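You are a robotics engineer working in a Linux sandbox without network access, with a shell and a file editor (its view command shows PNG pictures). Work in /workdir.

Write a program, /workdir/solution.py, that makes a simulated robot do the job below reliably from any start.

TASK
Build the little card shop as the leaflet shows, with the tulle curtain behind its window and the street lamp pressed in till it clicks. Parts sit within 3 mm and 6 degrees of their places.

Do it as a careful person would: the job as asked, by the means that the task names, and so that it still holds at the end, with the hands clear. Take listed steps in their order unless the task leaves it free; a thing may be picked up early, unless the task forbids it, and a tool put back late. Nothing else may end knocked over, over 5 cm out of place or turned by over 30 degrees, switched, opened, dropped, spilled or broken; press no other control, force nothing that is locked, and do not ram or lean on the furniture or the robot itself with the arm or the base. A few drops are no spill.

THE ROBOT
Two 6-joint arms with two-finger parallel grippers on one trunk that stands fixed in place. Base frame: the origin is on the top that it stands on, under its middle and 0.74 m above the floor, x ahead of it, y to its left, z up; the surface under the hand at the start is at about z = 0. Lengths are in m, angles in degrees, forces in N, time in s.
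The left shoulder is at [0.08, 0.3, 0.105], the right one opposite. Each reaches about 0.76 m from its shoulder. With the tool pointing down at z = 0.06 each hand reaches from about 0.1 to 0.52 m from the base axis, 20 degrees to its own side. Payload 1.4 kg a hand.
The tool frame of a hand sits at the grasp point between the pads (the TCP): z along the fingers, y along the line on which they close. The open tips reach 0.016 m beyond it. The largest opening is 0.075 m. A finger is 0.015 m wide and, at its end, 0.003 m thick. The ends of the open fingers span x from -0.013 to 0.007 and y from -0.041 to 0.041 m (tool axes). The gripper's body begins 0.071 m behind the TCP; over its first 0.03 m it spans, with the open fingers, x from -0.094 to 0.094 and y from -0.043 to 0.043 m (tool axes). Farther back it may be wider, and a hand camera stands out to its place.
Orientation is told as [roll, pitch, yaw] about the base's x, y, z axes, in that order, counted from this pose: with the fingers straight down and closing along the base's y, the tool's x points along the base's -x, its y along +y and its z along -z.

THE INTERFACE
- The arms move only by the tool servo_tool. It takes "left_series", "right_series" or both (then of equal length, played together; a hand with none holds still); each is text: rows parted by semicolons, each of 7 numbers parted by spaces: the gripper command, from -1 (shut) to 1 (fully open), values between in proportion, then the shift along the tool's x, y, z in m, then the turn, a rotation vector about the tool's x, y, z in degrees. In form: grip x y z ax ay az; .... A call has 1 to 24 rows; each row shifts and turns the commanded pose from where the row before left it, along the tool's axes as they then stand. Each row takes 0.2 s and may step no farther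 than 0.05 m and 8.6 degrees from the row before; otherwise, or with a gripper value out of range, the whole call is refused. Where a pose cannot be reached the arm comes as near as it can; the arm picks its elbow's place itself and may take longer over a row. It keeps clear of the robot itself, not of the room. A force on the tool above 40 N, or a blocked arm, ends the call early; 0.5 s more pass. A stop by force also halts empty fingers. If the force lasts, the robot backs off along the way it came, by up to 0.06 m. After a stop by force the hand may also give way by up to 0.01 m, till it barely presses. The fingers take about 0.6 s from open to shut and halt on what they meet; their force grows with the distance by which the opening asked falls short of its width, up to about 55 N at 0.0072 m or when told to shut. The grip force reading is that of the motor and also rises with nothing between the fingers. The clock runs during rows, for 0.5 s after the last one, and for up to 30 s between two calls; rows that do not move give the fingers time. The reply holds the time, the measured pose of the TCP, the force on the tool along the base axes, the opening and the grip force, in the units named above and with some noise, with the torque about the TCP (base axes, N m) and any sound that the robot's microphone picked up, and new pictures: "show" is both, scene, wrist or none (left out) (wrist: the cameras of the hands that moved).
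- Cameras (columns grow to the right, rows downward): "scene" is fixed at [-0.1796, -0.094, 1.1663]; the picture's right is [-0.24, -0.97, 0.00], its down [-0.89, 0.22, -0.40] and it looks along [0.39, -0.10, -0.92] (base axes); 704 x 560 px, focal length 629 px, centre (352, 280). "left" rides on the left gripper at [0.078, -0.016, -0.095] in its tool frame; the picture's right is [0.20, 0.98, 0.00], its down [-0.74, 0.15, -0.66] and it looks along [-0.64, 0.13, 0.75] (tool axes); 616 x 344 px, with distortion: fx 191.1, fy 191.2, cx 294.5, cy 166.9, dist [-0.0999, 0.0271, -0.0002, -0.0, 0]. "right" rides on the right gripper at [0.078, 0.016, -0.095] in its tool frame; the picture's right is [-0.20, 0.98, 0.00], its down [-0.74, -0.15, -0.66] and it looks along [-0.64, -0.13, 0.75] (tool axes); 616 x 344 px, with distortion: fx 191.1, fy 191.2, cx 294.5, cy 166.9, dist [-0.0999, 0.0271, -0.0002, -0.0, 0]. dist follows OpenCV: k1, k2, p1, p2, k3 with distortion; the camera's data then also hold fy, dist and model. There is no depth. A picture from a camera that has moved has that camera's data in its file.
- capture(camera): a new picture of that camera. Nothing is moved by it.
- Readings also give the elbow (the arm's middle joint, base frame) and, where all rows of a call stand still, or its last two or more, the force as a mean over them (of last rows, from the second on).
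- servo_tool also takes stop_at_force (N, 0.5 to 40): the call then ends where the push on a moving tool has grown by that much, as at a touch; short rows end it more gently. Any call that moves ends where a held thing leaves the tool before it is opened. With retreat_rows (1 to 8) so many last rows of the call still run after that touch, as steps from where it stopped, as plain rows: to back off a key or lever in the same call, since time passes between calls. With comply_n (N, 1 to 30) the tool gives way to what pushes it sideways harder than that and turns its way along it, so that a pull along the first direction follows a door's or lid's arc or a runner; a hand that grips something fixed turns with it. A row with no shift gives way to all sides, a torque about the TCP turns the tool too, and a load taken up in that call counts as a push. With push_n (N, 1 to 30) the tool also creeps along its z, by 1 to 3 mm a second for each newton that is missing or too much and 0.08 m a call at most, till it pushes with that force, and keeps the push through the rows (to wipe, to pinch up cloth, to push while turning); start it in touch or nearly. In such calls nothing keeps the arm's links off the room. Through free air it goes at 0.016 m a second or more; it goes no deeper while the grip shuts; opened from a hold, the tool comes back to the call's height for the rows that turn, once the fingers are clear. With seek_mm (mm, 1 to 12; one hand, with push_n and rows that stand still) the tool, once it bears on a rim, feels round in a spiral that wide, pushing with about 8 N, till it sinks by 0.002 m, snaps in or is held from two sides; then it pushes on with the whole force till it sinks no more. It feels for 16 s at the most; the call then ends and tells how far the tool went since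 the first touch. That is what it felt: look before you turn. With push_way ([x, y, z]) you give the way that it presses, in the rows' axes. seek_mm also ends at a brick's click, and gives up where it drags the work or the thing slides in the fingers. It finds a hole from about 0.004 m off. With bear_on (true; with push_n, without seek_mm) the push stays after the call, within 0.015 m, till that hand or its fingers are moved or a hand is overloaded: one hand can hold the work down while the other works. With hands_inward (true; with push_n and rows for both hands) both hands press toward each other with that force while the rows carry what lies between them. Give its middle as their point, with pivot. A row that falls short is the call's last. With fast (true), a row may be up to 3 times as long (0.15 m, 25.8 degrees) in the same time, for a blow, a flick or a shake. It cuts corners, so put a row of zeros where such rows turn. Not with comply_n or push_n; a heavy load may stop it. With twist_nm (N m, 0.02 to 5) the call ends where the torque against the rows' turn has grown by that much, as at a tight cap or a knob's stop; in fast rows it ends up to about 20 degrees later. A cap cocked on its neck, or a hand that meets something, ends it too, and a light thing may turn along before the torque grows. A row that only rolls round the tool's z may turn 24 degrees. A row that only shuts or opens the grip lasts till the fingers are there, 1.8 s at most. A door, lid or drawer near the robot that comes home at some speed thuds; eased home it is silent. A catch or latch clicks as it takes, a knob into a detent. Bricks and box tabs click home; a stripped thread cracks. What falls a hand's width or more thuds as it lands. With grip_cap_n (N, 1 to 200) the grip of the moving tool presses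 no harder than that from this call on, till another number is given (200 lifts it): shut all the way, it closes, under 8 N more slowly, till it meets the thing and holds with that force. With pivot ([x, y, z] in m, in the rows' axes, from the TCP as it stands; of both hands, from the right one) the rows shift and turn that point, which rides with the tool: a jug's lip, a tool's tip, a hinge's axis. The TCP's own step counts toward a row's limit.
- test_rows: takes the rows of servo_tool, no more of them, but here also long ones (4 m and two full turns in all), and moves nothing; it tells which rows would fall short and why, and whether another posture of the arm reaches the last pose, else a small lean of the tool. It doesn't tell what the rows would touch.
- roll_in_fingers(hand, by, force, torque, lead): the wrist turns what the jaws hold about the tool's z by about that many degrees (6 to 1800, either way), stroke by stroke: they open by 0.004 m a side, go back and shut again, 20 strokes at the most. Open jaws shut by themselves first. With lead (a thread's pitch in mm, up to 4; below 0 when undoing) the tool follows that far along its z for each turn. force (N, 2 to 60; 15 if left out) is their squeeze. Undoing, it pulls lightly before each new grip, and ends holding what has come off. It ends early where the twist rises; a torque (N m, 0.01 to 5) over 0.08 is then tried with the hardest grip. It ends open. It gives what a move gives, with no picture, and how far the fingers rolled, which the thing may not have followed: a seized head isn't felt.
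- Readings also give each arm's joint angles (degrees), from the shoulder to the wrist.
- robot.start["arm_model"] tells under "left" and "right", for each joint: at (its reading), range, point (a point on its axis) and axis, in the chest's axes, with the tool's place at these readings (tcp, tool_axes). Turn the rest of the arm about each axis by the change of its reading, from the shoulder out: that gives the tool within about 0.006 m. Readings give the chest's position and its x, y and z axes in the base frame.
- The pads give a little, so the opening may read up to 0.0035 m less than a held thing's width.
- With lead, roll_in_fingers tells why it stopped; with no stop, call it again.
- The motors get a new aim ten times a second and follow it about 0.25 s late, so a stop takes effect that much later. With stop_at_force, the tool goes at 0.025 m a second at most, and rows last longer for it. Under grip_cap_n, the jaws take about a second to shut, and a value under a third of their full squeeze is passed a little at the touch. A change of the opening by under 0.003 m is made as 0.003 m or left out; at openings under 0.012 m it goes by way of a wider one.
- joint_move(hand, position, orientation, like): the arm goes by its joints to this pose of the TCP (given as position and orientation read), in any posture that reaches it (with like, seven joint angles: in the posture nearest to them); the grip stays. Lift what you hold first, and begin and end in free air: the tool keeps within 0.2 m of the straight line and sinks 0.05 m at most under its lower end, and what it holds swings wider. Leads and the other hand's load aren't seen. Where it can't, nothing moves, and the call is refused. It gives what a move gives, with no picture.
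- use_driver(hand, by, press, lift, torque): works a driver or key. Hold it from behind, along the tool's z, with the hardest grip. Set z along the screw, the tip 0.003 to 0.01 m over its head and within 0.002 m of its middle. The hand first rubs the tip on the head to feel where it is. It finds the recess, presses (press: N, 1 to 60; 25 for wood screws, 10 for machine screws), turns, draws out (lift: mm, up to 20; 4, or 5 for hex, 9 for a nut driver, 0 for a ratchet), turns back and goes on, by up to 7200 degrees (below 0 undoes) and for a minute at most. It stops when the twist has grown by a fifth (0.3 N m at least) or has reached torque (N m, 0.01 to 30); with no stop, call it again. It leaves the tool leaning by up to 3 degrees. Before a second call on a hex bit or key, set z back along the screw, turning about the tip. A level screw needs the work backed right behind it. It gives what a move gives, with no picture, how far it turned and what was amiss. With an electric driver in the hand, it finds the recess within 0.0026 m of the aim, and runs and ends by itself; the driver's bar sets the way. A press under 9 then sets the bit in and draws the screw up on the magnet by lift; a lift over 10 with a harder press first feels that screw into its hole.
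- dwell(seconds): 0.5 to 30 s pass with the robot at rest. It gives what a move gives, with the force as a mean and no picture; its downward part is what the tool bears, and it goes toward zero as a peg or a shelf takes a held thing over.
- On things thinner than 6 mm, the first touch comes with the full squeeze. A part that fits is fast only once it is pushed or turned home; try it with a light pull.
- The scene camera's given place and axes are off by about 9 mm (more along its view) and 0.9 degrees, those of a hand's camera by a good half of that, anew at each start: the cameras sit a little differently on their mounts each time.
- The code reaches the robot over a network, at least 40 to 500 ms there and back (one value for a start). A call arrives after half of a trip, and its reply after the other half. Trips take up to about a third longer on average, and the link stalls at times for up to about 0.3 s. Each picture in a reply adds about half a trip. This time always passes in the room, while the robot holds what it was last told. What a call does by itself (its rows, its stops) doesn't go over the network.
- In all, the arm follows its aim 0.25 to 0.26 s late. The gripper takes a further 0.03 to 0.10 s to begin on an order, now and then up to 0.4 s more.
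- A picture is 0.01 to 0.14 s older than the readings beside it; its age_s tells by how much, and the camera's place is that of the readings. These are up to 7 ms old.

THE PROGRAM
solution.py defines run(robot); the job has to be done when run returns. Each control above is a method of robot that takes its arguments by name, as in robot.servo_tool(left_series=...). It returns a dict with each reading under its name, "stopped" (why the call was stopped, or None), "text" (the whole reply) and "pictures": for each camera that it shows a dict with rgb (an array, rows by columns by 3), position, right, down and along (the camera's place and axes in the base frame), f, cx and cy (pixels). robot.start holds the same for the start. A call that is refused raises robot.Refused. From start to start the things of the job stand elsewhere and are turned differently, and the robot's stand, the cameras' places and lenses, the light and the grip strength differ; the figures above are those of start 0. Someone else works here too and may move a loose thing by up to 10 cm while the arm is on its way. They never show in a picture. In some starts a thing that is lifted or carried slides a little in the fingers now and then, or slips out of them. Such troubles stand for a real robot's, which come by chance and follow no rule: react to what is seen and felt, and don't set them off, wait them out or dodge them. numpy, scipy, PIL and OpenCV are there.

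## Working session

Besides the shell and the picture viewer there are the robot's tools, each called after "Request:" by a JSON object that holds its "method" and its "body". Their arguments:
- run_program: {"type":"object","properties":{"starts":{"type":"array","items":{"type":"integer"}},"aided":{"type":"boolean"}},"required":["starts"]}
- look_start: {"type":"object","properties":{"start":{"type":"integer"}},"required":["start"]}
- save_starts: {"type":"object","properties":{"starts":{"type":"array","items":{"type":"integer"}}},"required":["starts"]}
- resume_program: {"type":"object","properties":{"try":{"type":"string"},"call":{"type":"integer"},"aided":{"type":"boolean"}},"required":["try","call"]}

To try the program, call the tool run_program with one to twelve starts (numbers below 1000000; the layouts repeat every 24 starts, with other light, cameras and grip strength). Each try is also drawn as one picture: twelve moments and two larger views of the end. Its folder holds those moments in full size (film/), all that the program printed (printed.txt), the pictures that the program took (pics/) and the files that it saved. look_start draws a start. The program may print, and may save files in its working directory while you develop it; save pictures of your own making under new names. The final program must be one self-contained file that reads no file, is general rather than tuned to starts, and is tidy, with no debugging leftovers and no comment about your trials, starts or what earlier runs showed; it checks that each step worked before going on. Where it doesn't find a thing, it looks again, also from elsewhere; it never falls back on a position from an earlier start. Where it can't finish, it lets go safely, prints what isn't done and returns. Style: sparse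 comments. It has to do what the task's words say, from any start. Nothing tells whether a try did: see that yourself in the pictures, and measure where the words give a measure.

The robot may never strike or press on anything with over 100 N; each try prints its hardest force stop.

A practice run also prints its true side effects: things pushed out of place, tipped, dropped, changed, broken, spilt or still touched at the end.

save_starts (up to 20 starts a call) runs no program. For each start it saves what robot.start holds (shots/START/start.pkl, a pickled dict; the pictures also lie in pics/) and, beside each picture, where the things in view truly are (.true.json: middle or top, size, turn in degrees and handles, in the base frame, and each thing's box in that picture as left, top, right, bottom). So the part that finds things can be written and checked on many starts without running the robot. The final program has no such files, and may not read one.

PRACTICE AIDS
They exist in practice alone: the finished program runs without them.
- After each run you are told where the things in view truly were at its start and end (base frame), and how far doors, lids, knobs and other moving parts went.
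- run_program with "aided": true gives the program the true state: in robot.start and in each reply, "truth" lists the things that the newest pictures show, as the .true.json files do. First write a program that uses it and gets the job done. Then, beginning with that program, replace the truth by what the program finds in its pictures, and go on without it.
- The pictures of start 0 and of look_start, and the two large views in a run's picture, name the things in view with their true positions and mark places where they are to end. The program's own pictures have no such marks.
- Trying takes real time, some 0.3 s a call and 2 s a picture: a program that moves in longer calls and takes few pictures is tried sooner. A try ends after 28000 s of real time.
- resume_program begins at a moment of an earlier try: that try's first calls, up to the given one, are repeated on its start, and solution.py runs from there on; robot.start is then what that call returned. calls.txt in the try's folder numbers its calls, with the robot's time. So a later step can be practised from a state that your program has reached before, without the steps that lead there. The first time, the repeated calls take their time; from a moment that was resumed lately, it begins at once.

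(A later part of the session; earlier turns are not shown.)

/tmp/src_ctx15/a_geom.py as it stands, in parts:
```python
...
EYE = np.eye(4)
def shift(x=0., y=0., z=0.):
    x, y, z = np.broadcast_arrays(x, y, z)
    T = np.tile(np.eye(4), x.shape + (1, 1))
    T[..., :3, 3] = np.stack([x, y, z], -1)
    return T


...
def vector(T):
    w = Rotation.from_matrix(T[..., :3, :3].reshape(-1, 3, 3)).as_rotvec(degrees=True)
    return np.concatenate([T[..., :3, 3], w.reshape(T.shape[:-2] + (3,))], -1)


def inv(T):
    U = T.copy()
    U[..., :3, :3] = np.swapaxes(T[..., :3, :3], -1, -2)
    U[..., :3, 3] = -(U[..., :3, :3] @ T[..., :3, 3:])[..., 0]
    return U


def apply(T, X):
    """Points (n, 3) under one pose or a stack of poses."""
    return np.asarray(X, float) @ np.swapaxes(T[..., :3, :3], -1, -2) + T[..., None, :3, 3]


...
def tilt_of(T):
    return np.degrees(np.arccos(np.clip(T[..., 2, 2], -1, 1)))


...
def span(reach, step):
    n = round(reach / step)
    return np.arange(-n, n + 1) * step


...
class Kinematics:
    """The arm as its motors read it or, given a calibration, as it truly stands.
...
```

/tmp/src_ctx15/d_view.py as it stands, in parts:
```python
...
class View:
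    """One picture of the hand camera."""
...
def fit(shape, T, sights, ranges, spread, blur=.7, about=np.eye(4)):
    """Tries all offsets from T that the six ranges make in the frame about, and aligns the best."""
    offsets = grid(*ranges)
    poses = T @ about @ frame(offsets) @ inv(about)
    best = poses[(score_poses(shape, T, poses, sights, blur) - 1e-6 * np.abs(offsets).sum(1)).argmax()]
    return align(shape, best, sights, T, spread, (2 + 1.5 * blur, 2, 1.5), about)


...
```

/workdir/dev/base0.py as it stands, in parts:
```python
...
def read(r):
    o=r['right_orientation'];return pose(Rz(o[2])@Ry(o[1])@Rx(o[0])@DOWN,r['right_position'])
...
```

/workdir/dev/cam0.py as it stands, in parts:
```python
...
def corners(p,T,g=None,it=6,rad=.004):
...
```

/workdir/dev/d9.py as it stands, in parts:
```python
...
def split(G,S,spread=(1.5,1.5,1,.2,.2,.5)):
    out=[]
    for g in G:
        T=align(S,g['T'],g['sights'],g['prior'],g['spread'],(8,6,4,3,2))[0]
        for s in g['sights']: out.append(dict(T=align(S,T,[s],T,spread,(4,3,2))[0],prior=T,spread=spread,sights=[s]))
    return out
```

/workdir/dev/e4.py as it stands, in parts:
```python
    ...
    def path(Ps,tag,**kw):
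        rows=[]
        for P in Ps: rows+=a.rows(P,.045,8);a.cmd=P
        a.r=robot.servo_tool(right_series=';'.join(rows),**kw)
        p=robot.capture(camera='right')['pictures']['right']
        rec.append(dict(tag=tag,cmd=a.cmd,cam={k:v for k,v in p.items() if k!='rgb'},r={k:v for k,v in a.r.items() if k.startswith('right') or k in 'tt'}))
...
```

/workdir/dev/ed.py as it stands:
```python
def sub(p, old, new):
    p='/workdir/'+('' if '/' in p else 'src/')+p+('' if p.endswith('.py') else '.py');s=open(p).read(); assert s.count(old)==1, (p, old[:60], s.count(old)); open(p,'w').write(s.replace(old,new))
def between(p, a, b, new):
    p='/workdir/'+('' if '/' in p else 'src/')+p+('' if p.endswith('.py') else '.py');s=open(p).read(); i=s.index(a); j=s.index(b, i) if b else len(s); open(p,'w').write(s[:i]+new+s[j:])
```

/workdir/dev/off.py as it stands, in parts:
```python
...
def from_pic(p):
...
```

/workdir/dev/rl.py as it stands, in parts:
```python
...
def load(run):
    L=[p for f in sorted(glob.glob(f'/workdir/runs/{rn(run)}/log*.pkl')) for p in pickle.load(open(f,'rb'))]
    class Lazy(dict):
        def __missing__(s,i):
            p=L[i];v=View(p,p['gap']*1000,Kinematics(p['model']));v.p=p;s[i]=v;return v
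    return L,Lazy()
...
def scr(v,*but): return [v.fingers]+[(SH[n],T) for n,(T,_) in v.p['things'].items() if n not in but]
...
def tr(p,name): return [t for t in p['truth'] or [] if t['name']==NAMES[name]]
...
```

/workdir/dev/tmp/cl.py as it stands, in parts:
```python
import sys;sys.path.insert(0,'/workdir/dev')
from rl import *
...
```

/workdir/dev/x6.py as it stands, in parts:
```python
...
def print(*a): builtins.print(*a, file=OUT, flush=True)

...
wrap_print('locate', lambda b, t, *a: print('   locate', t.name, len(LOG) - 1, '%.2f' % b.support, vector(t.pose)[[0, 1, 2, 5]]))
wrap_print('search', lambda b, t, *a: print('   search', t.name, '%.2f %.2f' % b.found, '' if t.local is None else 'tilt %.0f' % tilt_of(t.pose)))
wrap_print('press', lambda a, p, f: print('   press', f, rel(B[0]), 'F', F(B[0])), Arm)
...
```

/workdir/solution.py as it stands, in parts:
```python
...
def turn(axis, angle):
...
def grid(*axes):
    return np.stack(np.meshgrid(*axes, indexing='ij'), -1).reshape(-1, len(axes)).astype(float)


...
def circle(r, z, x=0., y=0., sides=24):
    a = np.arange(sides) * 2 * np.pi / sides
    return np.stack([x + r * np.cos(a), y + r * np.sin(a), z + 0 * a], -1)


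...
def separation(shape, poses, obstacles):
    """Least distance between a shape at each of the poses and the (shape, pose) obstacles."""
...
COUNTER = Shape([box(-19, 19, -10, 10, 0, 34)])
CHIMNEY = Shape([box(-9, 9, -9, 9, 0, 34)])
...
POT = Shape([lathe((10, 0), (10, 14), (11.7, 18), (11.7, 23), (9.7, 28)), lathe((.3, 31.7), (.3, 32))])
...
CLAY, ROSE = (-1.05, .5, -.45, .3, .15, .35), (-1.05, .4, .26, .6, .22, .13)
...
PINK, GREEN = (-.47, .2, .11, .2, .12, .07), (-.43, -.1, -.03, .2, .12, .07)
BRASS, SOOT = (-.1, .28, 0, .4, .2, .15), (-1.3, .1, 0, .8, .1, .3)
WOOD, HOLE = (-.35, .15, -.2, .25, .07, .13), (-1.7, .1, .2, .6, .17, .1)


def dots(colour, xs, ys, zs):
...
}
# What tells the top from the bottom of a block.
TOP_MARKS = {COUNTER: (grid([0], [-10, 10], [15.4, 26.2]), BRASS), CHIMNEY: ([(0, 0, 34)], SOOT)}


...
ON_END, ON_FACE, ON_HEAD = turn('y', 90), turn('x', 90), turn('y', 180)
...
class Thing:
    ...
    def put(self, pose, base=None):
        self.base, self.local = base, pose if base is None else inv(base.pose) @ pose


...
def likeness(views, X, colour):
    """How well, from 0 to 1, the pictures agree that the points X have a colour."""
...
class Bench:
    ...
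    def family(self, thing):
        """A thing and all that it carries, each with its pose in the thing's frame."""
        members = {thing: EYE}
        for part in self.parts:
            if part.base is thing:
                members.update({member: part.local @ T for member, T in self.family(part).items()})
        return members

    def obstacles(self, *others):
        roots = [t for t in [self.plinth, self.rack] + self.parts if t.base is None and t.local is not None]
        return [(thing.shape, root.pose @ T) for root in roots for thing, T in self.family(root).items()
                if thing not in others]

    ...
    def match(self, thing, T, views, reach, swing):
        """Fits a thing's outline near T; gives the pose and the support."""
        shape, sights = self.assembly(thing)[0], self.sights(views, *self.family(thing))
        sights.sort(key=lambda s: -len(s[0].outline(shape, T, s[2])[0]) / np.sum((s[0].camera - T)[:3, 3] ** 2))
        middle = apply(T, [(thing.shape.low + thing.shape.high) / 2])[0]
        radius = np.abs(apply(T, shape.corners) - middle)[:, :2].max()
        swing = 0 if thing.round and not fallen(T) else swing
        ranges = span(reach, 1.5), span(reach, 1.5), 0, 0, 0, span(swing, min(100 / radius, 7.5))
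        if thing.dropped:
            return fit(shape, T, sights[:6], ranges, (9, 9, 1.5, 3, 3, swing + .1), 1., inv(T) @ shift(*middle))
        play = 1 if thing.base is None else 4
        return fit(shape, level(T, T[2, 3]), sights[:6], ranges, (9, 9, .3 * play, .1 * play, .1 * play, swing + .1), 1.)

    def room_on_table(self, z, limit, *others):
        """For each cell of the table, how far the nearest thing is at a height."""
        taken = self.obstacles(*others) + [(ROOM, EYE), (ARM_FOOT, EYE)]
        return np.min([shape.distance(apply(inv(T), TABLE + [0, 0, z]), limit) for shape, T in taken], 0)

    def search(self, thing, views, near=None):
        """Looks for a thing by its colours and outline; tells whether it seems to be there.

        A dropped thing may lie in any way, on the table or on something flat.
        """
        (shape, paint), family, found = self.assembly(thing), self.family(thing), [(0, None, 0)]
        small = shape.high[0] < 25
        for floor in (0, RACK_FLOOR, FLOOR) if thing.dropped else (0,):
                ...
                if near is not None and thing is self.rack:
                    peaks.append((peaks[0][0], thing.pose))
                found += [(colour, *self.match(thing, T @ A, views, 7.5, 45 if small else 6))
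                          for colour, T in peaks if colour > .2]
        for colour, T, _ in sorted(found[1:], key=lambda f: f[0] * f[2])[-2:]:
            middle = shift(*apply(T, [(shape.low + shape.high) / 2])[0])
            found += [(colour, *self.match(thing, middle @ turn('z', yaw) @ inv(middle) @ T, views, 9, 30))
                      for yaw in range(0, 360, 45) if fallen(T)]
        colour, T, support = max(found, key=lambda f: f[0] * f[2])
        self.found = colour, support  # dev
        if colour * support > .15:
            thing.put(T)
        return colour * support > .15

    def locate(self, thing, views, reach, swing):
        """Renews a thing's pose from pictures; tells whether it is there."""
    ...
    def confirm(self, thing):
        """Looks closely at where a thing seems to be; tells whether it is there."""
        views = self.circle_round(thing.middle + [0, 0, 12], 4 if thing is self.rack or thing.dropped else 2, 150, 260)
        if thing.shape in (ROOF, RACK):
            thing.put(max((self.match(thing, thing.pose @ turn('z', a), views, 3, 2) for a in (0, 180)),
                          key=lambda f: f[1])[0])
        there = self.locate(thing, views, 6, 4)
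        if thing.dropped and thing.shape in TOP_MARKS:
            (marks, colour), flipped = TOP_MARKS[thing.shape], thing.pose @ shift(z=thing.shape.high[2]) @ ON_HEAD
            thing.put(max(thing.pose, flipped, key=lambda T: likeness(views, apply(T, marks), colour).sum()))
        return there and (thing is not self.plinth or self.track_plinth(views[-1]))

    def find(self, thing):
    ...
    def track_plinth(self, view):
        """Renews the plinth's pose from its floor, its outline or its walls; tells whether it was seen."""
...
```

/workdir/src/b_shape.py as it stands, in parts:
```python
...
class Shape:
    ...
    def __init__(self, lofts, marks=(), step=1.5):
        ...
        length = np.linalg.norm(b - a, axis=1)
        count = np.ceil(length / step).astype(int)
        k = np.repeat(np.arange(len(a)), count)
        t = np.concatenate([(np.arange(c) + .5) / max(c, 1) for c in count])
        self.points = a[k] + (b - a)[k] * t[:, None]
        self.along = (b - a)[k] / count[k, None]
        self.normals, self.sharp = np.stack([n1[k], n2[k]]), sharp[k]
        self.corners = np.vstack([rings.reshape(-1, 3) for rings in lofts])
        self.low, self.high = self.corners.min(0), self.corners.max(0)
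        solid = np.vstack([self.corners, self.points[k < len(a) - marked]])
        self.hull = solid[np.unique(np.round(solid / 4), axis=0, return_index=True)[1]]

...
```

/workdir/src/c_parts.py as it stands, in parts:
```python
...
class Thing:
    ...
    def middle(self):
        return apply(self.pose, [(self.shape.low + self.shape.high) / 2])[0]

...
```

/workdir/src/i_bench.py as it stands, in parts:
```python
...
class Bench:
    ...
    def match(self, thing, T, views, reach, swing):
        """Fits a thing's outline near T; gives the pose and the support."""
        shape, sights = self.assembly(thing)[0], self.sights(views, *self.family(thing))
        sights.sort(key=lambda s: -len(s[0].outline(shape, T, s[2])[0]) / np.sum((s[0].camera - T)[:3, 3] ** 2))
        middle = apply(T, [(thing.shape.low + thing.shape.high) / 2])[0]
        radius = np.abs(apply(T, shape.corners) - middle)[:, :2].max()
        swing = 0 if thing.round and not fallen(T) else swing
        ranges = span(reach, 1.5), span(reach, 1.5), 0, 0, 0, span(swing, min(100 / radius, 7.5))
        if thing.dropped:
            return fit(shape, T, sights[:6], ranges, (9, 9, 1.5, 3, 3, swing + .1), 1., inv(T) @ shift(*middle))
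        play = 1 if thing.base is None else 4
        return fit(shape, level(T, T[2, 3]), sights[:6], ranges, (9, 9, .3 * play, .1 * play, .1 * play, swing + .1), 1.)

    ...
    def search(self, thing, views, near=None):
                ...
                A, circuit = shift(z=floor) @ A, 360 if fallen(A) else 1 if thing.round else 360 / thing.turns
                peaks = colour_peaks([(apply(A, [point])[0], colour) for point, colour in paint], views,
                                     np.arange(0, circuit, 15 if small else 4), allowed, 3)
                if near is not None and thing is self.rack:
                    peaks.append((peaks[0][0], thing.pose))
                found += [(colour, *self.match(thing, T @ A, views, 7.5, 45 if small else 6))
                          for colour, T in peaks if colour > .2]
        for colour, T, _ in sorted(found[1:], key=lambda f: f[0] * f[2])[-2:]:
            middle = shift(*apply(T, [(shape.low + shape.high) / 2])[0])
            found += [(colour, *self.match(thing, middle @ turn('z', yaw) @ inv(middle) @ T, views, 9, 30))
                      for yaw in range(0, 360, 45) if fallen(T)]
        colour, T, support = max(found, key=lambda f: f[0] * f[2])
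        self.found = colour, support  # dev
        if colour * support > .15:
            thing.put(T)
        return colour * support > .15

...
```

```bash
cd /workdir && python - <<'E'
import sys;sys.path.insert(0,'/workdir/dev')
from ed import *
s=open('src/d_view.py').read().rstrip('\n')
s+='''


def fit_askew(shape, T, sights):
    """Fits a part that may lean any way near T; its support is marked down for that freedom."""
    about = inv(T) @ shift(*apply(T, [shape.middle])[0])
    ranges = span(5, 2.5), span(5, 2.5), span(5, 2.5) + 2.5, span(30, 10), span(30, 10), 0
    T, support = fit(shape, T, sights[-5:], ranges, (5, 5, 5, 20, 20, 10), 1., about)
    return T, support - .1
'''
open('src/d_view.py','w').write(s)
sub('b_shape','''        self.low, self.high = self.corners.min(0), self.corners.max(0)
''','''        self.low, self.high = self.corners.min(0), self.corners.max(0)
        self.middle = (self.low + self.high) / 2
''')
sub('c_parts','apply(self.pose, [(self.shape.low + self.shape.high) / 2])[0]','apply(self.pose, [self.shape.middle])[0]')
sub('i_bench','middle = apply(T, [(thing.shape.low + thing.shape.high) / 2])[0]','middle = apply(T, [thing.shape.middle])[0]')
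sub('i_bench','shift(*apply(T, [(shape.low + shape.high) / 2])[0])','shift(*apply(T, [shape.middle])[0])')
E
grep -n "def span" -A4 src/a_geom.py; cat mk.sh; ./mk.sh dev/hook.py dev/x6.py
cat > dev/tmp/e0.py <<'E'
# collect examine episodes of solids
import sys,re;sys.path.insert(0,'/workdir/dev')
from rl import *
out=[]
for d in sorted(glob.glob('/workdir/runs/05[2-79]_*')):
    r=d.split('/')[-1]
    if not glob.glob(d+'/log0*.pkl') or r.startswith('055'): continue
    L,V=load(r)
    for m in re.finditer(r' examine (counter|dress form|left pot|right pot|lamp|chimney) (\S+) .*TRUE (\[.*?\]) tilt (\d+) pic (\d+) (\d+)',open(d+'/dev.txt').read()):
        i,k=int(m[5]),int(m[6])
        if i<=len(L): out.append((r,m[1],m[3],int(m[4]),i,L[i-k:i]))
print(len(out));pickle.dump(out,open('/tmp/exam.pkl','wb'))
E
python dev/tmp/e0.py
cat > dev/tmp/e1.py <<'E'
import sys,time;sys.path.insert(0,'/workdir/dev')
from rl import *
np.set_printoptions(precision=1,suppress=True,linewidth=200);t0=time.time();D=[]
for r,n,tv,tilt,i,P in pickle.load(open('/tmp/exam.pkl','rb')):
    V=[]
    for p in P: v=View(p,p['gap']*1000,Kinematics(p['model']));v.p=p;V.append(v)
    T0=P[-1]['things'][n][0]
    for vs in ([V[:1],V] if len(V)>1 else [V]):
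        sights=[(v,EYE,scr(v,n)) for v in vs]
        T,s=fit(SH[n],T0,sights,(span(1.5,1.5),span(1.5,1.5),0,0,0,0),(1,1,.5,.7,.7,1),1.,shift(z=4))
        U,u=fit_askew(SH[n],T0,sights)
        if tilt<4: D.append(u-s)
        if tilt>3 or u>s-.02: print(r,n,i,len(vs),'true',tv,tilt,'| %.2f %.2f'%(s,u),'tilt %.0f'%tilt_of(U),vector(inv(T0)@U))
print(np.percentile(D,[50,90,99]),time.time()-t0)
E
python dev/tmp/e1.py
```

```text
93:def span(reach, step):
94-    n = round(reach / step)
95-    return np.arange(-n, n + 1) * step
96-
97-
#!/bin/bash
cd /workdir
if [ $# = 0 ]; then cat src/[a-y]_*.py | grep -v '# dev$' > solution.py; else cat src/[a-y]_*.py "$@" > solution.py; fi
python -c "import solution" && wc -l solution.py
2273 solution.py
109
052_start52 counter 70 1 true [ 1.8   1.33 11.    0.  ] 179 | 0.61 0.66 tilt 1 [ 3.6  0.6 -2.8  0.9  0.3  0.9]
052_start52 right pot 231 1 true [  0.16   0.81  -0.   -49.  ] 180 | 0.51 0.56 tilt 7 [-0.5  2.5 -1.1  6.9  2.1  0.4]
052_start53 counter 64 1 true [-0.16  0.11  0.    0.  ] 180 | 0.74 0.65 tilt 1 [ 0.7 -1.3 -1.1  1.3  0.3  0.1]
052_start53 chimney 341 1 true [  0.12   0.22   0.38 -89.99] 0 | 0.63 0.68 tilt 4 [ 0.   2.9 -2.1  4.   0.2 -1.7]
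052_start54 chimney 479 1 true [-0.08  0.63 -0.05  0.47] 0 | 0.49 0.53 tilt 5 [-4.3 -0.9  0.  -0.5  4.8 -2.9]
054_start58 left pot 119 1 true [  -0.02    0.06   -0.   -154.  ] 0 | 0.58 0.58 tilt 10 [ 3.9 -3.3  1.9 -7.3 -6.3  0.1]
054_start60 left pot 119 1 true [ 0.07  0.6  -0.   96.  ] 0 | 0.42 0.55 tilt 38 [  8.8  -5.4   2.8 -22.5 -31.   -0.1]
054_start61 left pot 123 1 true [  -1.    1.   -0. -148.] 0 | 0.36 0.49 tilt 7 [ 3.9  4.2 -1.4  0.  -7.2  1. ]
054_start62 counter 47 1 true [  0.19   0.66   0.   180.  ] 0 | 0.65 0.70 tilt 8 [-2.6  3.1  2.9  5.6  5.1  0.1]
054_start63 counter 47 1 true [ -0.58   0.15  -0.   180.  ] 0 | 0.61 0.68 tilt 4 [ 0.4 -0.9  4.1  2.   3.  -0.3]
054_start64 counter 47 1 true [  -0.18   -0.27    0.   -179.  ] 0 | 0.64 0.63 tilt 4 [ 0.2  1.5 -2.1  3.4  1.3  1. ]
054_start65 left pot 127 1 true [ -1.03  -0.21   0.   157.  ] 0 | 0.39 0.39 tilt 26 [ -0.4 -11.5  -2.  -25.6  -1.9  -0.8]
054_start65 right pot 141 1 true [ 0.02  0.36  0.   40.  ] 0 | 0.36 0.46 tilt 21 [ 4.2  5.5 -1.2 20.2 -5.3 -0. ]
054_start65 chimney 170 1 true [-0.32 -0.8  -0.13 -1.09] 0 | 0.57 0.57 tilt 5 [-5.2  1.4  0.1 -1.1  4.7 -3.9]
056_start66 dress form 57 1 true [ -14.   34.   -1. -150.] 95 | 0.33 0.24 tilt 14 [-7.8  2.3  0.2 -3.9 13.2 -1. ]
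056_start66 dress form 57 5 true [ -14.   34.   -1. -150.] 95 | 0.27 0.20 tilt 9 [-3.2  1.4  2.3 -8.4  3.5  0.8]
056_start67 left pot 252 1 true [  0.05   0.31  -0.   102.  ] 0 | 0.46 0.45 tilt 30 [  2.4  -7.9   2.8 -30.2  -4.6   0.3]
056_start67 right pot 260 1 true [ -0.75  -0.28  -0.   134.  ] 0 | 0.56 0.56 tilt 40 [-12.   -0.3   2.8  -7.9  39.3   0.4]
057_start68 dress form 96 1 true [ 45.67  14.21  -0.   101.  ] 95 | 0.32 0.35 tilt 14 [  5.6   0.8  -0.5   3.3 -13.3  -0.1]
057_start68 dress form 96 5 true [ 45.67  14.21  -0.   101.  ] 95 | 0.28 0.24 tilt 1 [-2.7 -4.1 -3.4 -0.4 -1.1  0.5]
057_start70 counter 48 1 true [  -0.39    0.15    0.   -180.  ] 0 | 0.64 0.62 tilt 8 [-2.8  0.2  6.6  2.   8.2 -0.5]
057_start70 left pot 137 1 true [ 0.77 -0.28 -0.   87.  ] 0 | 0.28 0.43 tilt 7 [-5.9 -4.5 -1.8 -3.9  5.6 -0.3]
057_start72 left pot 123 1 true [ -0.7   -0.45   0.   133.  ] 0 | 0.46 0.46 tilt 25 [  5.7   4.3  -0.1  16.1 -19.1   0.1]
057_start72 chimney 160 1 true [ 0.28  0.42  0.35 -0.43] 0 | 0.62 0.67 tilt 4 [-0.1  4.  -0.5  4.   0.9 -1.7]
057_start74 chimney 162 1 true [  0.08   0.3   -0.12 179.25] 0 | 0.67 0.71 tilt 4 [-2.9  0.2 -1.2 -1.8  3.8 -2.1]
057_start75 left pot 134 1 true [ 1.13 -0.6  -0.    1.  ] 0 | 0.36 0.41 tilt 33 [ -4.5  -7.8   5.  -26.7  19.5   0.4]
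059_start10 left pot 164 1 true [-0.27 -2.73 -1.   26.  ] 15 | 0.41 0.32 tilt 27 [  6.3  -6.7   2.4 -19.9 -18.1  -0.7]
059_start10 left pot 164 5 true [-0.27 -2.73 -1.   26.  ] 15 | 0.49 0.38 tilt 9 [-7.4  2.6 -0.7  4.3  8.3  0.9]
059_start10 chimney 336 1 true [-0.68 -1.09  0.27 89.83] 0 | 0.64 0.69 tilt 13 [-0.   2.6  0.5 12.5 -1.8 -1.2]
059_start11 dress form 69 1 true [-67.83 167.76 -14.   -42.  ] 95 | 0.30 0.36 tilt 14 [ -5.4  -5.2  -0.6 -14.    1.4  -0.7]
059_start11 dress form 69 5 true [-67.83 167.76 -14.   -42.  ] 95 | 0.29 0.19 tilt 22 [ -6.2  -9.   -0.  -17.   13.7   3.6]
059_start12 counter 70 1 true [  -0.14   -0.24    0.   -179.  ] 0 | 0.58 0.59 tilt 5 [ 4.6 -0.5 10.9  0.9  5.  -0.5]
059_start12 left pot 181 1 true [ 5.36 -4.55 -4.   72.  ] 66 | 0.31 0.24 tilt 6 [-3.5 -2.5 -1.4  0.3  6.3 -0.5]
059_start12 left pot 181 5 true [ 5.36 -4.55 -4.   72.  ] 66 | 0.28 0.22 tilt 21 [-9.1 -0.6 -3.4 -0.1 21.6  0.6]
059_start7 chimney 311 1 true [  0.76   0.47   0.27 180.23] 0 | 0.58 0.63 tilt 4 [-3.5 -1.1 -0.8 -0.9  3.8 -1.2]
059_start8 counter 49 1 true [ 4.85  4.16 -0.   -3.  ] 26 | 0.31 0.47 tilt 21 [ 0.8  3.2  5.  -6.4 20.1 -1.1]
059_start8 counter 49 5 true [ 4.85  4.16 -0.   -3.  ] 26 | 0.26 0.48 tilt 27 [ -1.9  -1.4   9.  -15.1  22.2  -0.2]
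059_start8 chimney 367 1 true [ 1.3   0.96 -0.43  1.02] 180 | 0.60 0.59 tilt 3 [-3.2  0.7  2.3 -1.7 -2.7 -3.8]
059_start9 left pot 146 1 true [-1.19 -6.85 -4.   13.  ] 63 | 0.32 0.28 tilt 5 [-1.1  1.1  2.1  3.2  3.7 -0.8]
059_start9 left pot 146 5 true [-1.19 -6.85 -4.   13.  ] 63 | 0.28 0.24 tilt 7 [ 3.1  0.2 -3.3 -0.5 -6.9 -2. ]
059_start9 chimney 307 1 true [ 0.76 -0.58  0.14 -0.86] 0 | 0.59 0.66 tilt 4 [-1.3 -3.1 -0.4 -4.4 -0.8 -2.8]
[-0.1  0.   0.1] 30.543564558029175
```

```bash
cd /workdir && python - <<'E'
import sys;sys.path.insert(0,'/workdir/dev')
from ed import *
sub('i_bench','(9, 9, 1.5, 3, 3, swing + .1), 1., inv(T) @ shift(*middle))','(9, 9, .3, .3, .3, swing + .1), 1., inv(T) @ shift(*middle))')
sub('i_bench','''        there = self.locate(thing, views, 6, 4)
        if thing.dropped and thing.shape in TOP_MARKS:
            (marks, colour), flipped = TOP_MARKS[thing.shape], thing.pose @ shift(z=thing.shape.high[2]) @ ON_HEAD
            thing.put(max(thing.pose, flipped, key=lambda T: likeness(views, apply(T, marks), colour).sum()))
        return there and (thing is not self.plinth or self.track_plinth(views[-1]))
''','''        if thing.dropped:
            return self.make_out(thing, views)
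        return self.locate(thing, views, 6, 4) and (thing is not self.plinth or self.track_plinth(views[-1]))

    def make_out(self, part, views):
        """Settles how a dropped part lies, flat or askew, and which end is its top; tells whether it is there."""
        fits = [self.match(part, part.pose, views, 6, 9)]
        fits.append(fit_askew(part.shape, fits[0][0], self.sights(views, *self.family(part))))
        T, support = max(fits, key=lambda f: f[1])
        self.support = support  # dev
        if part.shape in TOP_MARKS:
            (marks, colour), flipped = TOP_MARKS[part.shape], T @ shift(z=part.shape.high[2]) @ ON_HEAD
            T = max(T, self.match(part, flipped, views, 4.5, 0)[0],
                    key=lambda T: likeness(views, apply(T, marks), colour).sum())
        part.put(T)
        return support > .39
''')
sub('i_bench','''        colour, T, support = max(found, key=lambda f: f[0] * f[2])
''','''        if thing.dropped:
            found[1:] = [f for f in found[1:] if separation(shape, f[1][None], self.obstacles(*family))[0] > -5]
        colour, T, support = max(found, key=lambda f: f[0] * f[2])
''')
sub('c_parts','''# What tells the top from the bottom of a block.
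TOP_MARKS = {COUNTER: (grid([0], [-10, 10], [15.4, 26.2]), BRASS), CHIMNEY: ([(0, 0, 34)], SOOT)}
''','''# What tells the top from the bottom.
TOP_MARKS = {COUNTER: (grid([0], [-10, 10], [15.4, 26.2]), BRASS), POT: (circle(4, 30, sides=6), ROSE)}
''')
sub('c_parts','''BRASS, SOOT = (-.1, .28, 0, .4, .2, .15), (-1.3, .1, 0, .8, .1, .3)
WOOD, HOLE = (-.35, .15, -.2, .25, .07, .13), (-1.7, .1, .2, .6, .17, .1)
''','''WOOD, HOLE = (-.35, .15, -.2, .25, .07, .13), (-1.7, .1, .2, .6, .17, .1)
BRASS = (-.1, .28, 0, .4, .2, .15)
''')
E
./mk.sh dev/hook.py dev/x6.py
cat > dev/tmp/g0.py <<'E'
# collect find episodes of dropped solids
import sys,re;sys.path.insert(0,'/workdir/dev')
from rl import *
out=[]
for d in sorted(glob.glob('/workdir/runs/05[29]_*')+glob.glob('/workdir/runs/06*')):
    r=d.split('/')[-1];L,V=load(r);txt=open(d+'/dev.txt').read()
    for m in re.finditer(r'search ([a-z ]+) \d[^\n]*\n(?:   locate [^\n]*\n)?FOUND[^\n]* pic (\d+)',txt):
        i,n=int(m[2]),m[1]
        if i<=len(L) and i>45 and n in KIT and n!='roof':
            P=L[i-8:i];T=L[min(i,len(L)-1)]['things'][n][0];Pt=[t for p in L[:i] for t in tr(p,'plinth')][-1]
            A=P[-1]['things']['plinth'][0]@inv(shift(Pt['centre'][0]*1000,Pt['centre'][1]*1000,0)@turn('z',Pt['yaw']))
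            ts=[(apply(A,[np.array(t['centre'])*1000])[0],t['tilt']) for p in P for t in tr(p,n)]
            out.append((r,n,i,min(ts,key=lambda t:np.linalg.norm(t[0]-T[:3,3])) if ts else (np.zeros(3),-1),P))
print(len(out));pickle.dump(out,open('/tmp/found.pkl','wb'))
E
python dev/tmp/g0.py
cat > dev/tmp/g1.py <<'E'
import sys,time;sys.path.insert(0,'/workdir/dev')
from off import *
import solution
np.set_printoptions(precision=1,suppress=True,linewidth=200)
E=pickle.load(open('/tmp/found.pkl','rb'))
def one(k):
    r,n,i,(c,tilt),P=E[k];V=[View(p,p['gap']*1000,Kinematics(p['model'])) for p in P]
    b=from_pic(P[3]);t=b.by[n];t.dropped=True;t.seated=False;t.put(t.pose);near=P[-1]['things'][n][0][:3,3]
    if not b.search(t,V[:4],near): return '%s %s %d not found %.2f %.2f true %s %d'%(r,n,i,*b.found,c,tilt)
    s='%s %s %d search %.2f %.2f off %.0f tilt %.0f |'%(r,n,i,*b.found,np.linalg.norm(t.middle-c),tilt_of(t.pose))
    ok=b.make_out(t,V[4:])
    return s+' %s %.2f off %s tilt %.0f/%d %s'%(ok,b.support,t.middle-c,tilt_of(t.pose),tilt,'<<<' if abs(tilt_of(t.pose)-tilt)>8 or not ok else '')
from multiprocessing import Pool
with Pool(2) as Q:
    for l in Q.imap(one,[k for k,e in enumerate(E) if len(sys.argv)<2 or sys.argv[1] in e[1]]): print(l,flush=True)
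E
time python dev/tmp/g1.py
```

```text
2286 solution.pyTraceback (most recent call last):
  File "/workdir/dev/tmp/g0.py", line 10, in <module>
    P=L[i-8:i];T=L[min(i,len(L)-1)]['things'][n][0];Pt=[t for p in L[:i] for t in tr(p,'plinth')][-1]
                 ~~~~~~~~~~~~~~~~~~~~~~~~~~~~^^^
KeyError: 'lamp'
Traceback (most recent call last):
  File "/workdir/dev/tmp/g1.py", line 5, in <module>
    E=pickle.load(open('/tmp/found.pkl','rb'))
                  ~~~~^^^^^^^^^^^^^^^^^^^^^^^
FileNotFoundError: [Errno 2] No such file or directory: '/tmp/found.pkl'

real	0m0.546s
user	0m0.694s
sys	0m0.036s
```

```bash
cd /workdir && wc -l src/*.py && cat mk.sh && cat src/k_job.py
```

```text
   174 src/a_geom.py
   113 src/b_shape.py
   205 src/c_parts.py
   211 src/d_view.py
   142 src/e_board.py
    60 src/e_search.py
    28 src/f_calib.py
   235 src/g_arm.py
    71 src/h_plan.py
   327 src/i_bench.py
   283 src/j_build.py
   292 src/k_job.py
  2141 total
#!/bin/bash
cd /workdir
if [ $# = 0 ]; then cat src/[a-y]_*.py | grep -v '# dev$' > solution.py; else cat src/[a-y]_*.py "$@" > solution.py; fi
python -c "import solution" && wc -l solution.py


# ---------------------------------------------------------------- the whole job

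NO_WAY = np.inf, None, None


class Builder(Handler):
    """Decides on each move, checks that it worked, and puts right what did not."""

    def __init__(self, robot):
        super().__init__(robot)
        self.hindrances, self.roomy = {}, False

    def make_room(self):
        """Slides the plinth a little by a post where the arm's foot would keep the hand from a socket."""
        arm, steps = self.arm, SIDESTEPS[np.hypot(*SIDESTEPS.T) < 30]
        poses = shift(*steps.T) @ self.plinth.pose
        room = ARM_FOOT.distance(apply(poses, [outline.mean(0) for outline in SOCKETS]), 42.).min(1)
        best = (room + 10 * separation(PLINTH, poses, self.obstacles(self.plinth)).clip(max=4)).argmax()
        if room[best] < room[0] + 5:
            return
        post = max(self.plinth.pose @ shift(*np.transpose(POSTS), 70), key=from_base)
        hands = post @ turn('z', range(0, 360, 90)) @ DOWN
        hand = hands[np.nanargmin(np.abs(arm.model.joints(hands)[:, 5]))]
        arm.opening = 40
        way = self.way_down(hand, hand[:3, 3])
        self.travel(way[0])
        self.track(self.plinth, [arm.look()])
        with contextlib.suppress(Trouble):
            arm.go(way, stop_at_force=15)
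            arm.fingers(0)
            pull = shift(*steps[best] + 10 * unit(steps[best])) @ arm.pose
            arm.go(arm.model.joints(straight(arm.pose, pull, 3)), free=False, stop_at_force=15)
        arm.ease()
        arm.fingers(40)
        self.rise()
        self.plinth.put(poses[best])
        self.find(self.plinth)

    def hindrance(self, part, pose, depth, grasp, play):
        """The cost of getting to a part that sits so deep at a pose, with the fingers open by play, and away again."""
        arm, hand, breadth, around = self.arm, pose @ grasp, width(part, grasp), self.obstacles(part)
        laden = Space(arm.model, around, breadth + max(play, 11), (part.shape, inv(grasp)))
        empty = Space(arm.model, around + [(part.shape, pose)], breadth + max(play, 11))
        try:
            for space, rise in ((laden, depth + 8), (empty, 0)):
                way = space.column(self.joints(shift(z=rise) @ hand, pose[:3, 3] + [0, 0, rise]), self.ceiling() + 12)
                if len(way) > 1 and space.clearance_between(way[:-1], way[1:]).min() < 1:
                    return np.inf
            if from_base(hand) > 200:
                return 0
            route = empty.route(arm.q, way[-1], self.ceiling())
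        except NoWay:
            return np.inf
        if not self.load and abs(arm.opening - breadth - play) > 3:
            arm.fingers(breadth + play)
        return 20 * arm.falls_short(route, way[::-1])

    def choose(self, part, start, depth, site):
        """The best (cost, grasp, site) for carrying a part from start to a site."""
        best = NO_WAY
        for cost, grasp, turned in rank_grasps(self.arm.model, self.obstacles(part), part, start, depth, site):
            for pose, deep, play in ((start, depth, part.play), (turned.pose, site.depth, 0)):
                key = *(pose @ grasp).round(2).ravel(), play
                if cost < best[0] and key not in self.hindrances:
                    self.hindrances[key] = self.hindrance(part, pose, deep, grasp, play)
                cost += self.hindrances.get(key, 0)
            if cost < best[0]:
                best = cost, grasp, turned
        return best

    def stations(self, part, slope=(0, 0, 0)):
        """Places at which a part can be set down for a new grasp; a slope favours one side of the table."""
        if part.slot:
            spots = sorted(grid(span(60, 15), span(112, 56), [RAIL_TOP]), key=lambda spot: math.dist(spot, part.slot.mouth))
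            sites = [Site(self.rack, spot, part.slot.depth, turn('z', yaw))
                     for spot in spots for yaw in range(0, 360 // part.turns, 180)]
            free = separation(part.shape, np.array([site.pose for site in sites]), self.obstacles(part, self.rack)) > 8
            return list(itertools.compress(sites, free))
        reach = np.linalg.norm(TABLE[..., :2] - BASE[:2], axis=2)
        room = self.room_on_table(3, part.shape.high[0] + 90, part) - part.shape.high[0]
        score = room - 10 * np.maximum(45 - room, 0) - (reach - 320) ** 2 / 400 + TABLE @ slope
        score[(TABLE[..., 1] < -720) | (TABLE[..., 1] > -100) | (TABLE[..., 0] < 80)] = -np.inf
        spot = TABLE.reshape(-1, 3)[score.argmax()]
        across = turn('z', np.angle(complex(*(spot - BASE)[:2]), deg=True) + 90)
        upright, *lying = attitudes(part.shape)
        poses = [turn('z', yaw) for yaw in np.arange(0, 1 if part.round else 360 / part.turns, 45)]
        poses += [turn('z', yaw) @ A for A in lying if tilt_of(A) < 135 for yaw in (0, 180, 90, 270)]
        return [Site(None, tuple(spot), 0, across @ A) for A in poses]

    def way_home(self, part, start, depth, stations, direct=True):
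        """The first move, as (cost, grasp, site), of the best way home from start.

        Where the direct way is awkward, the part is set down at a station and gripped anew.
        """
        best = self.choose(part, start, depth, part.home) if direct and not by_tips(start) else NO_WAY
        for n, station in enumerate(stations):
            if best[0] < 8 + n / 8 or fallen(station.pose) and (best[0] < 20 or not fallen(start)):
                break
            cost, grasp, site = self.choose(part, start, depth, station)
            if cost + 3 < best[0]:
                further = [other for other in stations if fallen(station.pose) and not fallen(other.pose)]
                cost += self.way_home(part, station.pose, station.depth, further)[0]
            if cost + 3 < best[0]:
                best = cost + 3, grasp, site
        return best

    def plan(self, part, away):
        self.hindrances = {}
        for slope in np.c_[[0, .3, .5, .5, .8]] * self.random.normal(size=(5, 3)):
            cost, grasp, site = self.way_home(part, part.pose, part.depth, self.stations(part, slope), not away)
            if site:
                self.cost = cost  # dev
                return grasp, site
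        raise NoWay('no grasp will do')

    def refuge(self, *preferred):
        """The best place for the part in the hand, as it is held: a preferred site or else a station."""
        part, grasp = self.load, inv(self.load.local)
        stations = [site.turned(angle) for site in self.stations(part) if not fallen(site.local)
                    for angle in np.arange(0, 360, 360 / part.turns)]
        for sites in (preferred, stations):
            costs = [site_cost(self.arm.model, self.obstacles(), part, site.pose, grasp[None], site.depth + 4, 11)[0]
                     for site in sites]
            for k in np.argsort(costs + self.random.uniform(0, 1, len(costs))):
                if np.isfinite(costs[k]) and not self.hindrance(part, sites[k].pose, sites[k].depth, grasp, 0):
                    return sites[k]
        return self.site

    def fetch(self, part, away=False):
        """Picks a part up; a card that only leans in its place is set upright there."""
        grasp, self.site = self.plan(part, away)
        if part.shape is ROOF and self.site.host:
            over = shift(z=30) @ self.site.pose
            self.travel(self.way_down(over @ grasp, over[:3, 3])[0])
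            self.track(self.plinth, [self.arm.look()])
        depth, self.grasp = part.depth, grasp
        here = part.home.turned(yaw_of(inv(part.home.pose) @ part.pose))
        if part.shape in CARDS and not away and np.abs(here.pose - part.pose).max() < .1:
            self.site = here
            self.close_on(part, grasp, self.straddle)
            self.settle()
        else:
            self.close_on(part, grasp, self.reach_for)
            self.lift(depth)

    def covers(self, part):
        """The parts that have been set in after a part and keep the hand from it."""
        later = self.parts[self.parts.index(part) + 1:]
        return [other for other in later if other.seated and other.shape in (FRONT_WALL, ROOF, CHIMNEY, SIGN)]

    def inspect(self, part):
        """Checks that a part stands upright where it was set; if not, notes how it stands."""
        seen = part.pose if part.shape is LAMP and self.arm.clicked else self.examine(part)
        if seen is None:
            return self.lose(part)
        off = vector(inv(part.pose) @ seen)
        strict = part.shape in CARDS and part.settings < 7 and not self.covers(part)
        if part.slot:
            part.sway = apply(frame(off), [(0, 0, part.shape.high[2])])[0, 1]
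        if part.base is self.rack:
            part.put(part.pose @ shift(off[0]), self.rack)
        elif tilt_of(seen) > (3 if strict else 6) or np.abs(off[:3]).max() > 3:
            print(f'The {part.name} does not stand right; it is taken again.')
            part.seated, part.bias = False, np.clip(part.bias - .5 * np.sign(part.sway), -1.5, 1.5)
            if part.shape not in CARDS or np.abs(off[[0, 2, 4]]).max() > 3:
                part.put(part.pose @ frame(off * [1, 0, 1, 0, 1, 0]) if part.slot else seen, part.base)

    def lose(self, part):
        part.put(level(part.pose, 0))
        part.seated, part.dropped = False, True
        self.missing.append(part)

    def slipped(self, part):
        """A part that slips out right over its slot or socket has most likely fallen into it."""
        self.load = None
        for site in (self.site, self.origin):
            if site.host and np.linalg.norm((part.pose - site.pose)[:2, 3]) < 12:
                part.base, part.local = site.host, site.local
                part.seated = site is self.site and site.host is part.home.host
                return self.unchecked.append(part)
        self.lose(part)

    def recover(self, trouble):
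        """Gets the hand clear after trouble, and looks for what has gone astray."""
        arm, part = self.arm, self.load
        self.shaken = True
        arm.ease()
        if part and arm.gap < self.grip / 2:
            self.slipped(part)
        if not self.load and arm.opening == 0:
            arm.fingers(arm.gap + 11)
        if self.load and np.linalg.norm(self.offset()[:2]) < 12 and self.offset()[2] < self.site.depth:
            self.lower(self.site.depth + 6)
        self.rise()
        self.look_for_missing()
        if self.load:
            self.site = self.refuge(self.site) if isinstance(trouble, Astray) else self.refuge()

    def look_for_missing(self):
        while self.missing:
            self.find(self.missing[-1])
            self.roomy &= self.missing[-1] is not self.plinth
            self.missing = [thing for thing in self.missing if thing is not self.missing[-1]]

    def advance(self, part):
        """Takes the next step with a part."""
        if self.missing:
            self.look_for_missing()
        elif self.load:
            self.set_in()
        elif self.unchecked:
            self.inspect(part)
            self.unchecked.remove(part)
        elif self.shaken and part.shape in (FRONT_WALL, ROOF):
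            self.unchecked, self.shaken = [card for card in self.parts if card.seated and card.shape in CARDS], False
        elif not self.roomy and not any(other.seated and other.slot for other in self.parts):
            self.roomy = True
            self.make_room()
        elif self.covers(part):
            self.fetch(self.covers(part)[-1], away=True)
        else:
            self.fetch(part)

    def due(self):
        """The part to be worked on next, or None when all is done."""
        for part in self.parts:
            part.seated &= part.shape is not LAMP or self.arm.clicked
        return next(filter(None, [self.load, *self.unchecked, *(part for part in self.parts if not part.seated)]), None)

    def work(self, due):
        """Works on the parts that due() names, and deals with trouble a few times for each."""
        troubles, pending = [], None
        for _ in range(250):
            part = due()
            if not part:
                return
            try:
                if pending:
                    self.recover(pending)
                    pending = None
                else:
                    self.grasp = self.grasp if self.load else None
                    self.advance(part)
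            except Trouble as trouble:
                print(f'Trouble with the {part.name}: {trouble}.')
                troubles, pending = troubles + [part], trouble
                if isinstance(trouble, Astray):
                    self.missing.append(trouble.thing)
                if self.grasp is not None:
                    part.failures.append(self.grasp)
                if troubles.count(part) > 6:
                    break
        raise Trouble(f'the {part.name} could not be set in')

    def review(self):
        """Steps back and looks at the finished shop from its front."""
        views = self.circle_round(apply(self.plinth.pose, [(0, -26, 72)])[0], 2, 240, 340)
        if not self.locate(self.plinth, views, 4.5, 2):
            raise Trouble('the shop does not look as it should')

    def let_go(self):
        """Sets down what the hand still holds, and gets the hand clear."""
        if self.load:
            self.missing = []
            with contextlib.suppress(Trouble):
                self.recover(None)
                self.work(lambda: self.load)
        if self.load:
            with contextlib.suppress(Trouble):
                self.arm.go([self.carry_to(shift(z=-h) @ self.load.pose) for h in np.arange(4, self.load.pose[2, 3] + 6, 4)],
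                            free=False, stop_at_force=6)
            self.arm.fingers(self.grip + 11)
            self.load = None
        self.rise()


def run(robot):
    builder = Builder(robot)
    try:
        builder.survey()
        builder.work(builder.due)
        builder.review()
        print('The shop is built.')
    except Exception as trouble:
        print(f'Stopping: {trouble}.')
        builder.let_go()
    undone = [part.name for part in builder.parts if not part.seated or part in builder.unchecked]
    if undone:
        print(f'Not done: {", ".join(undone)}.')
```

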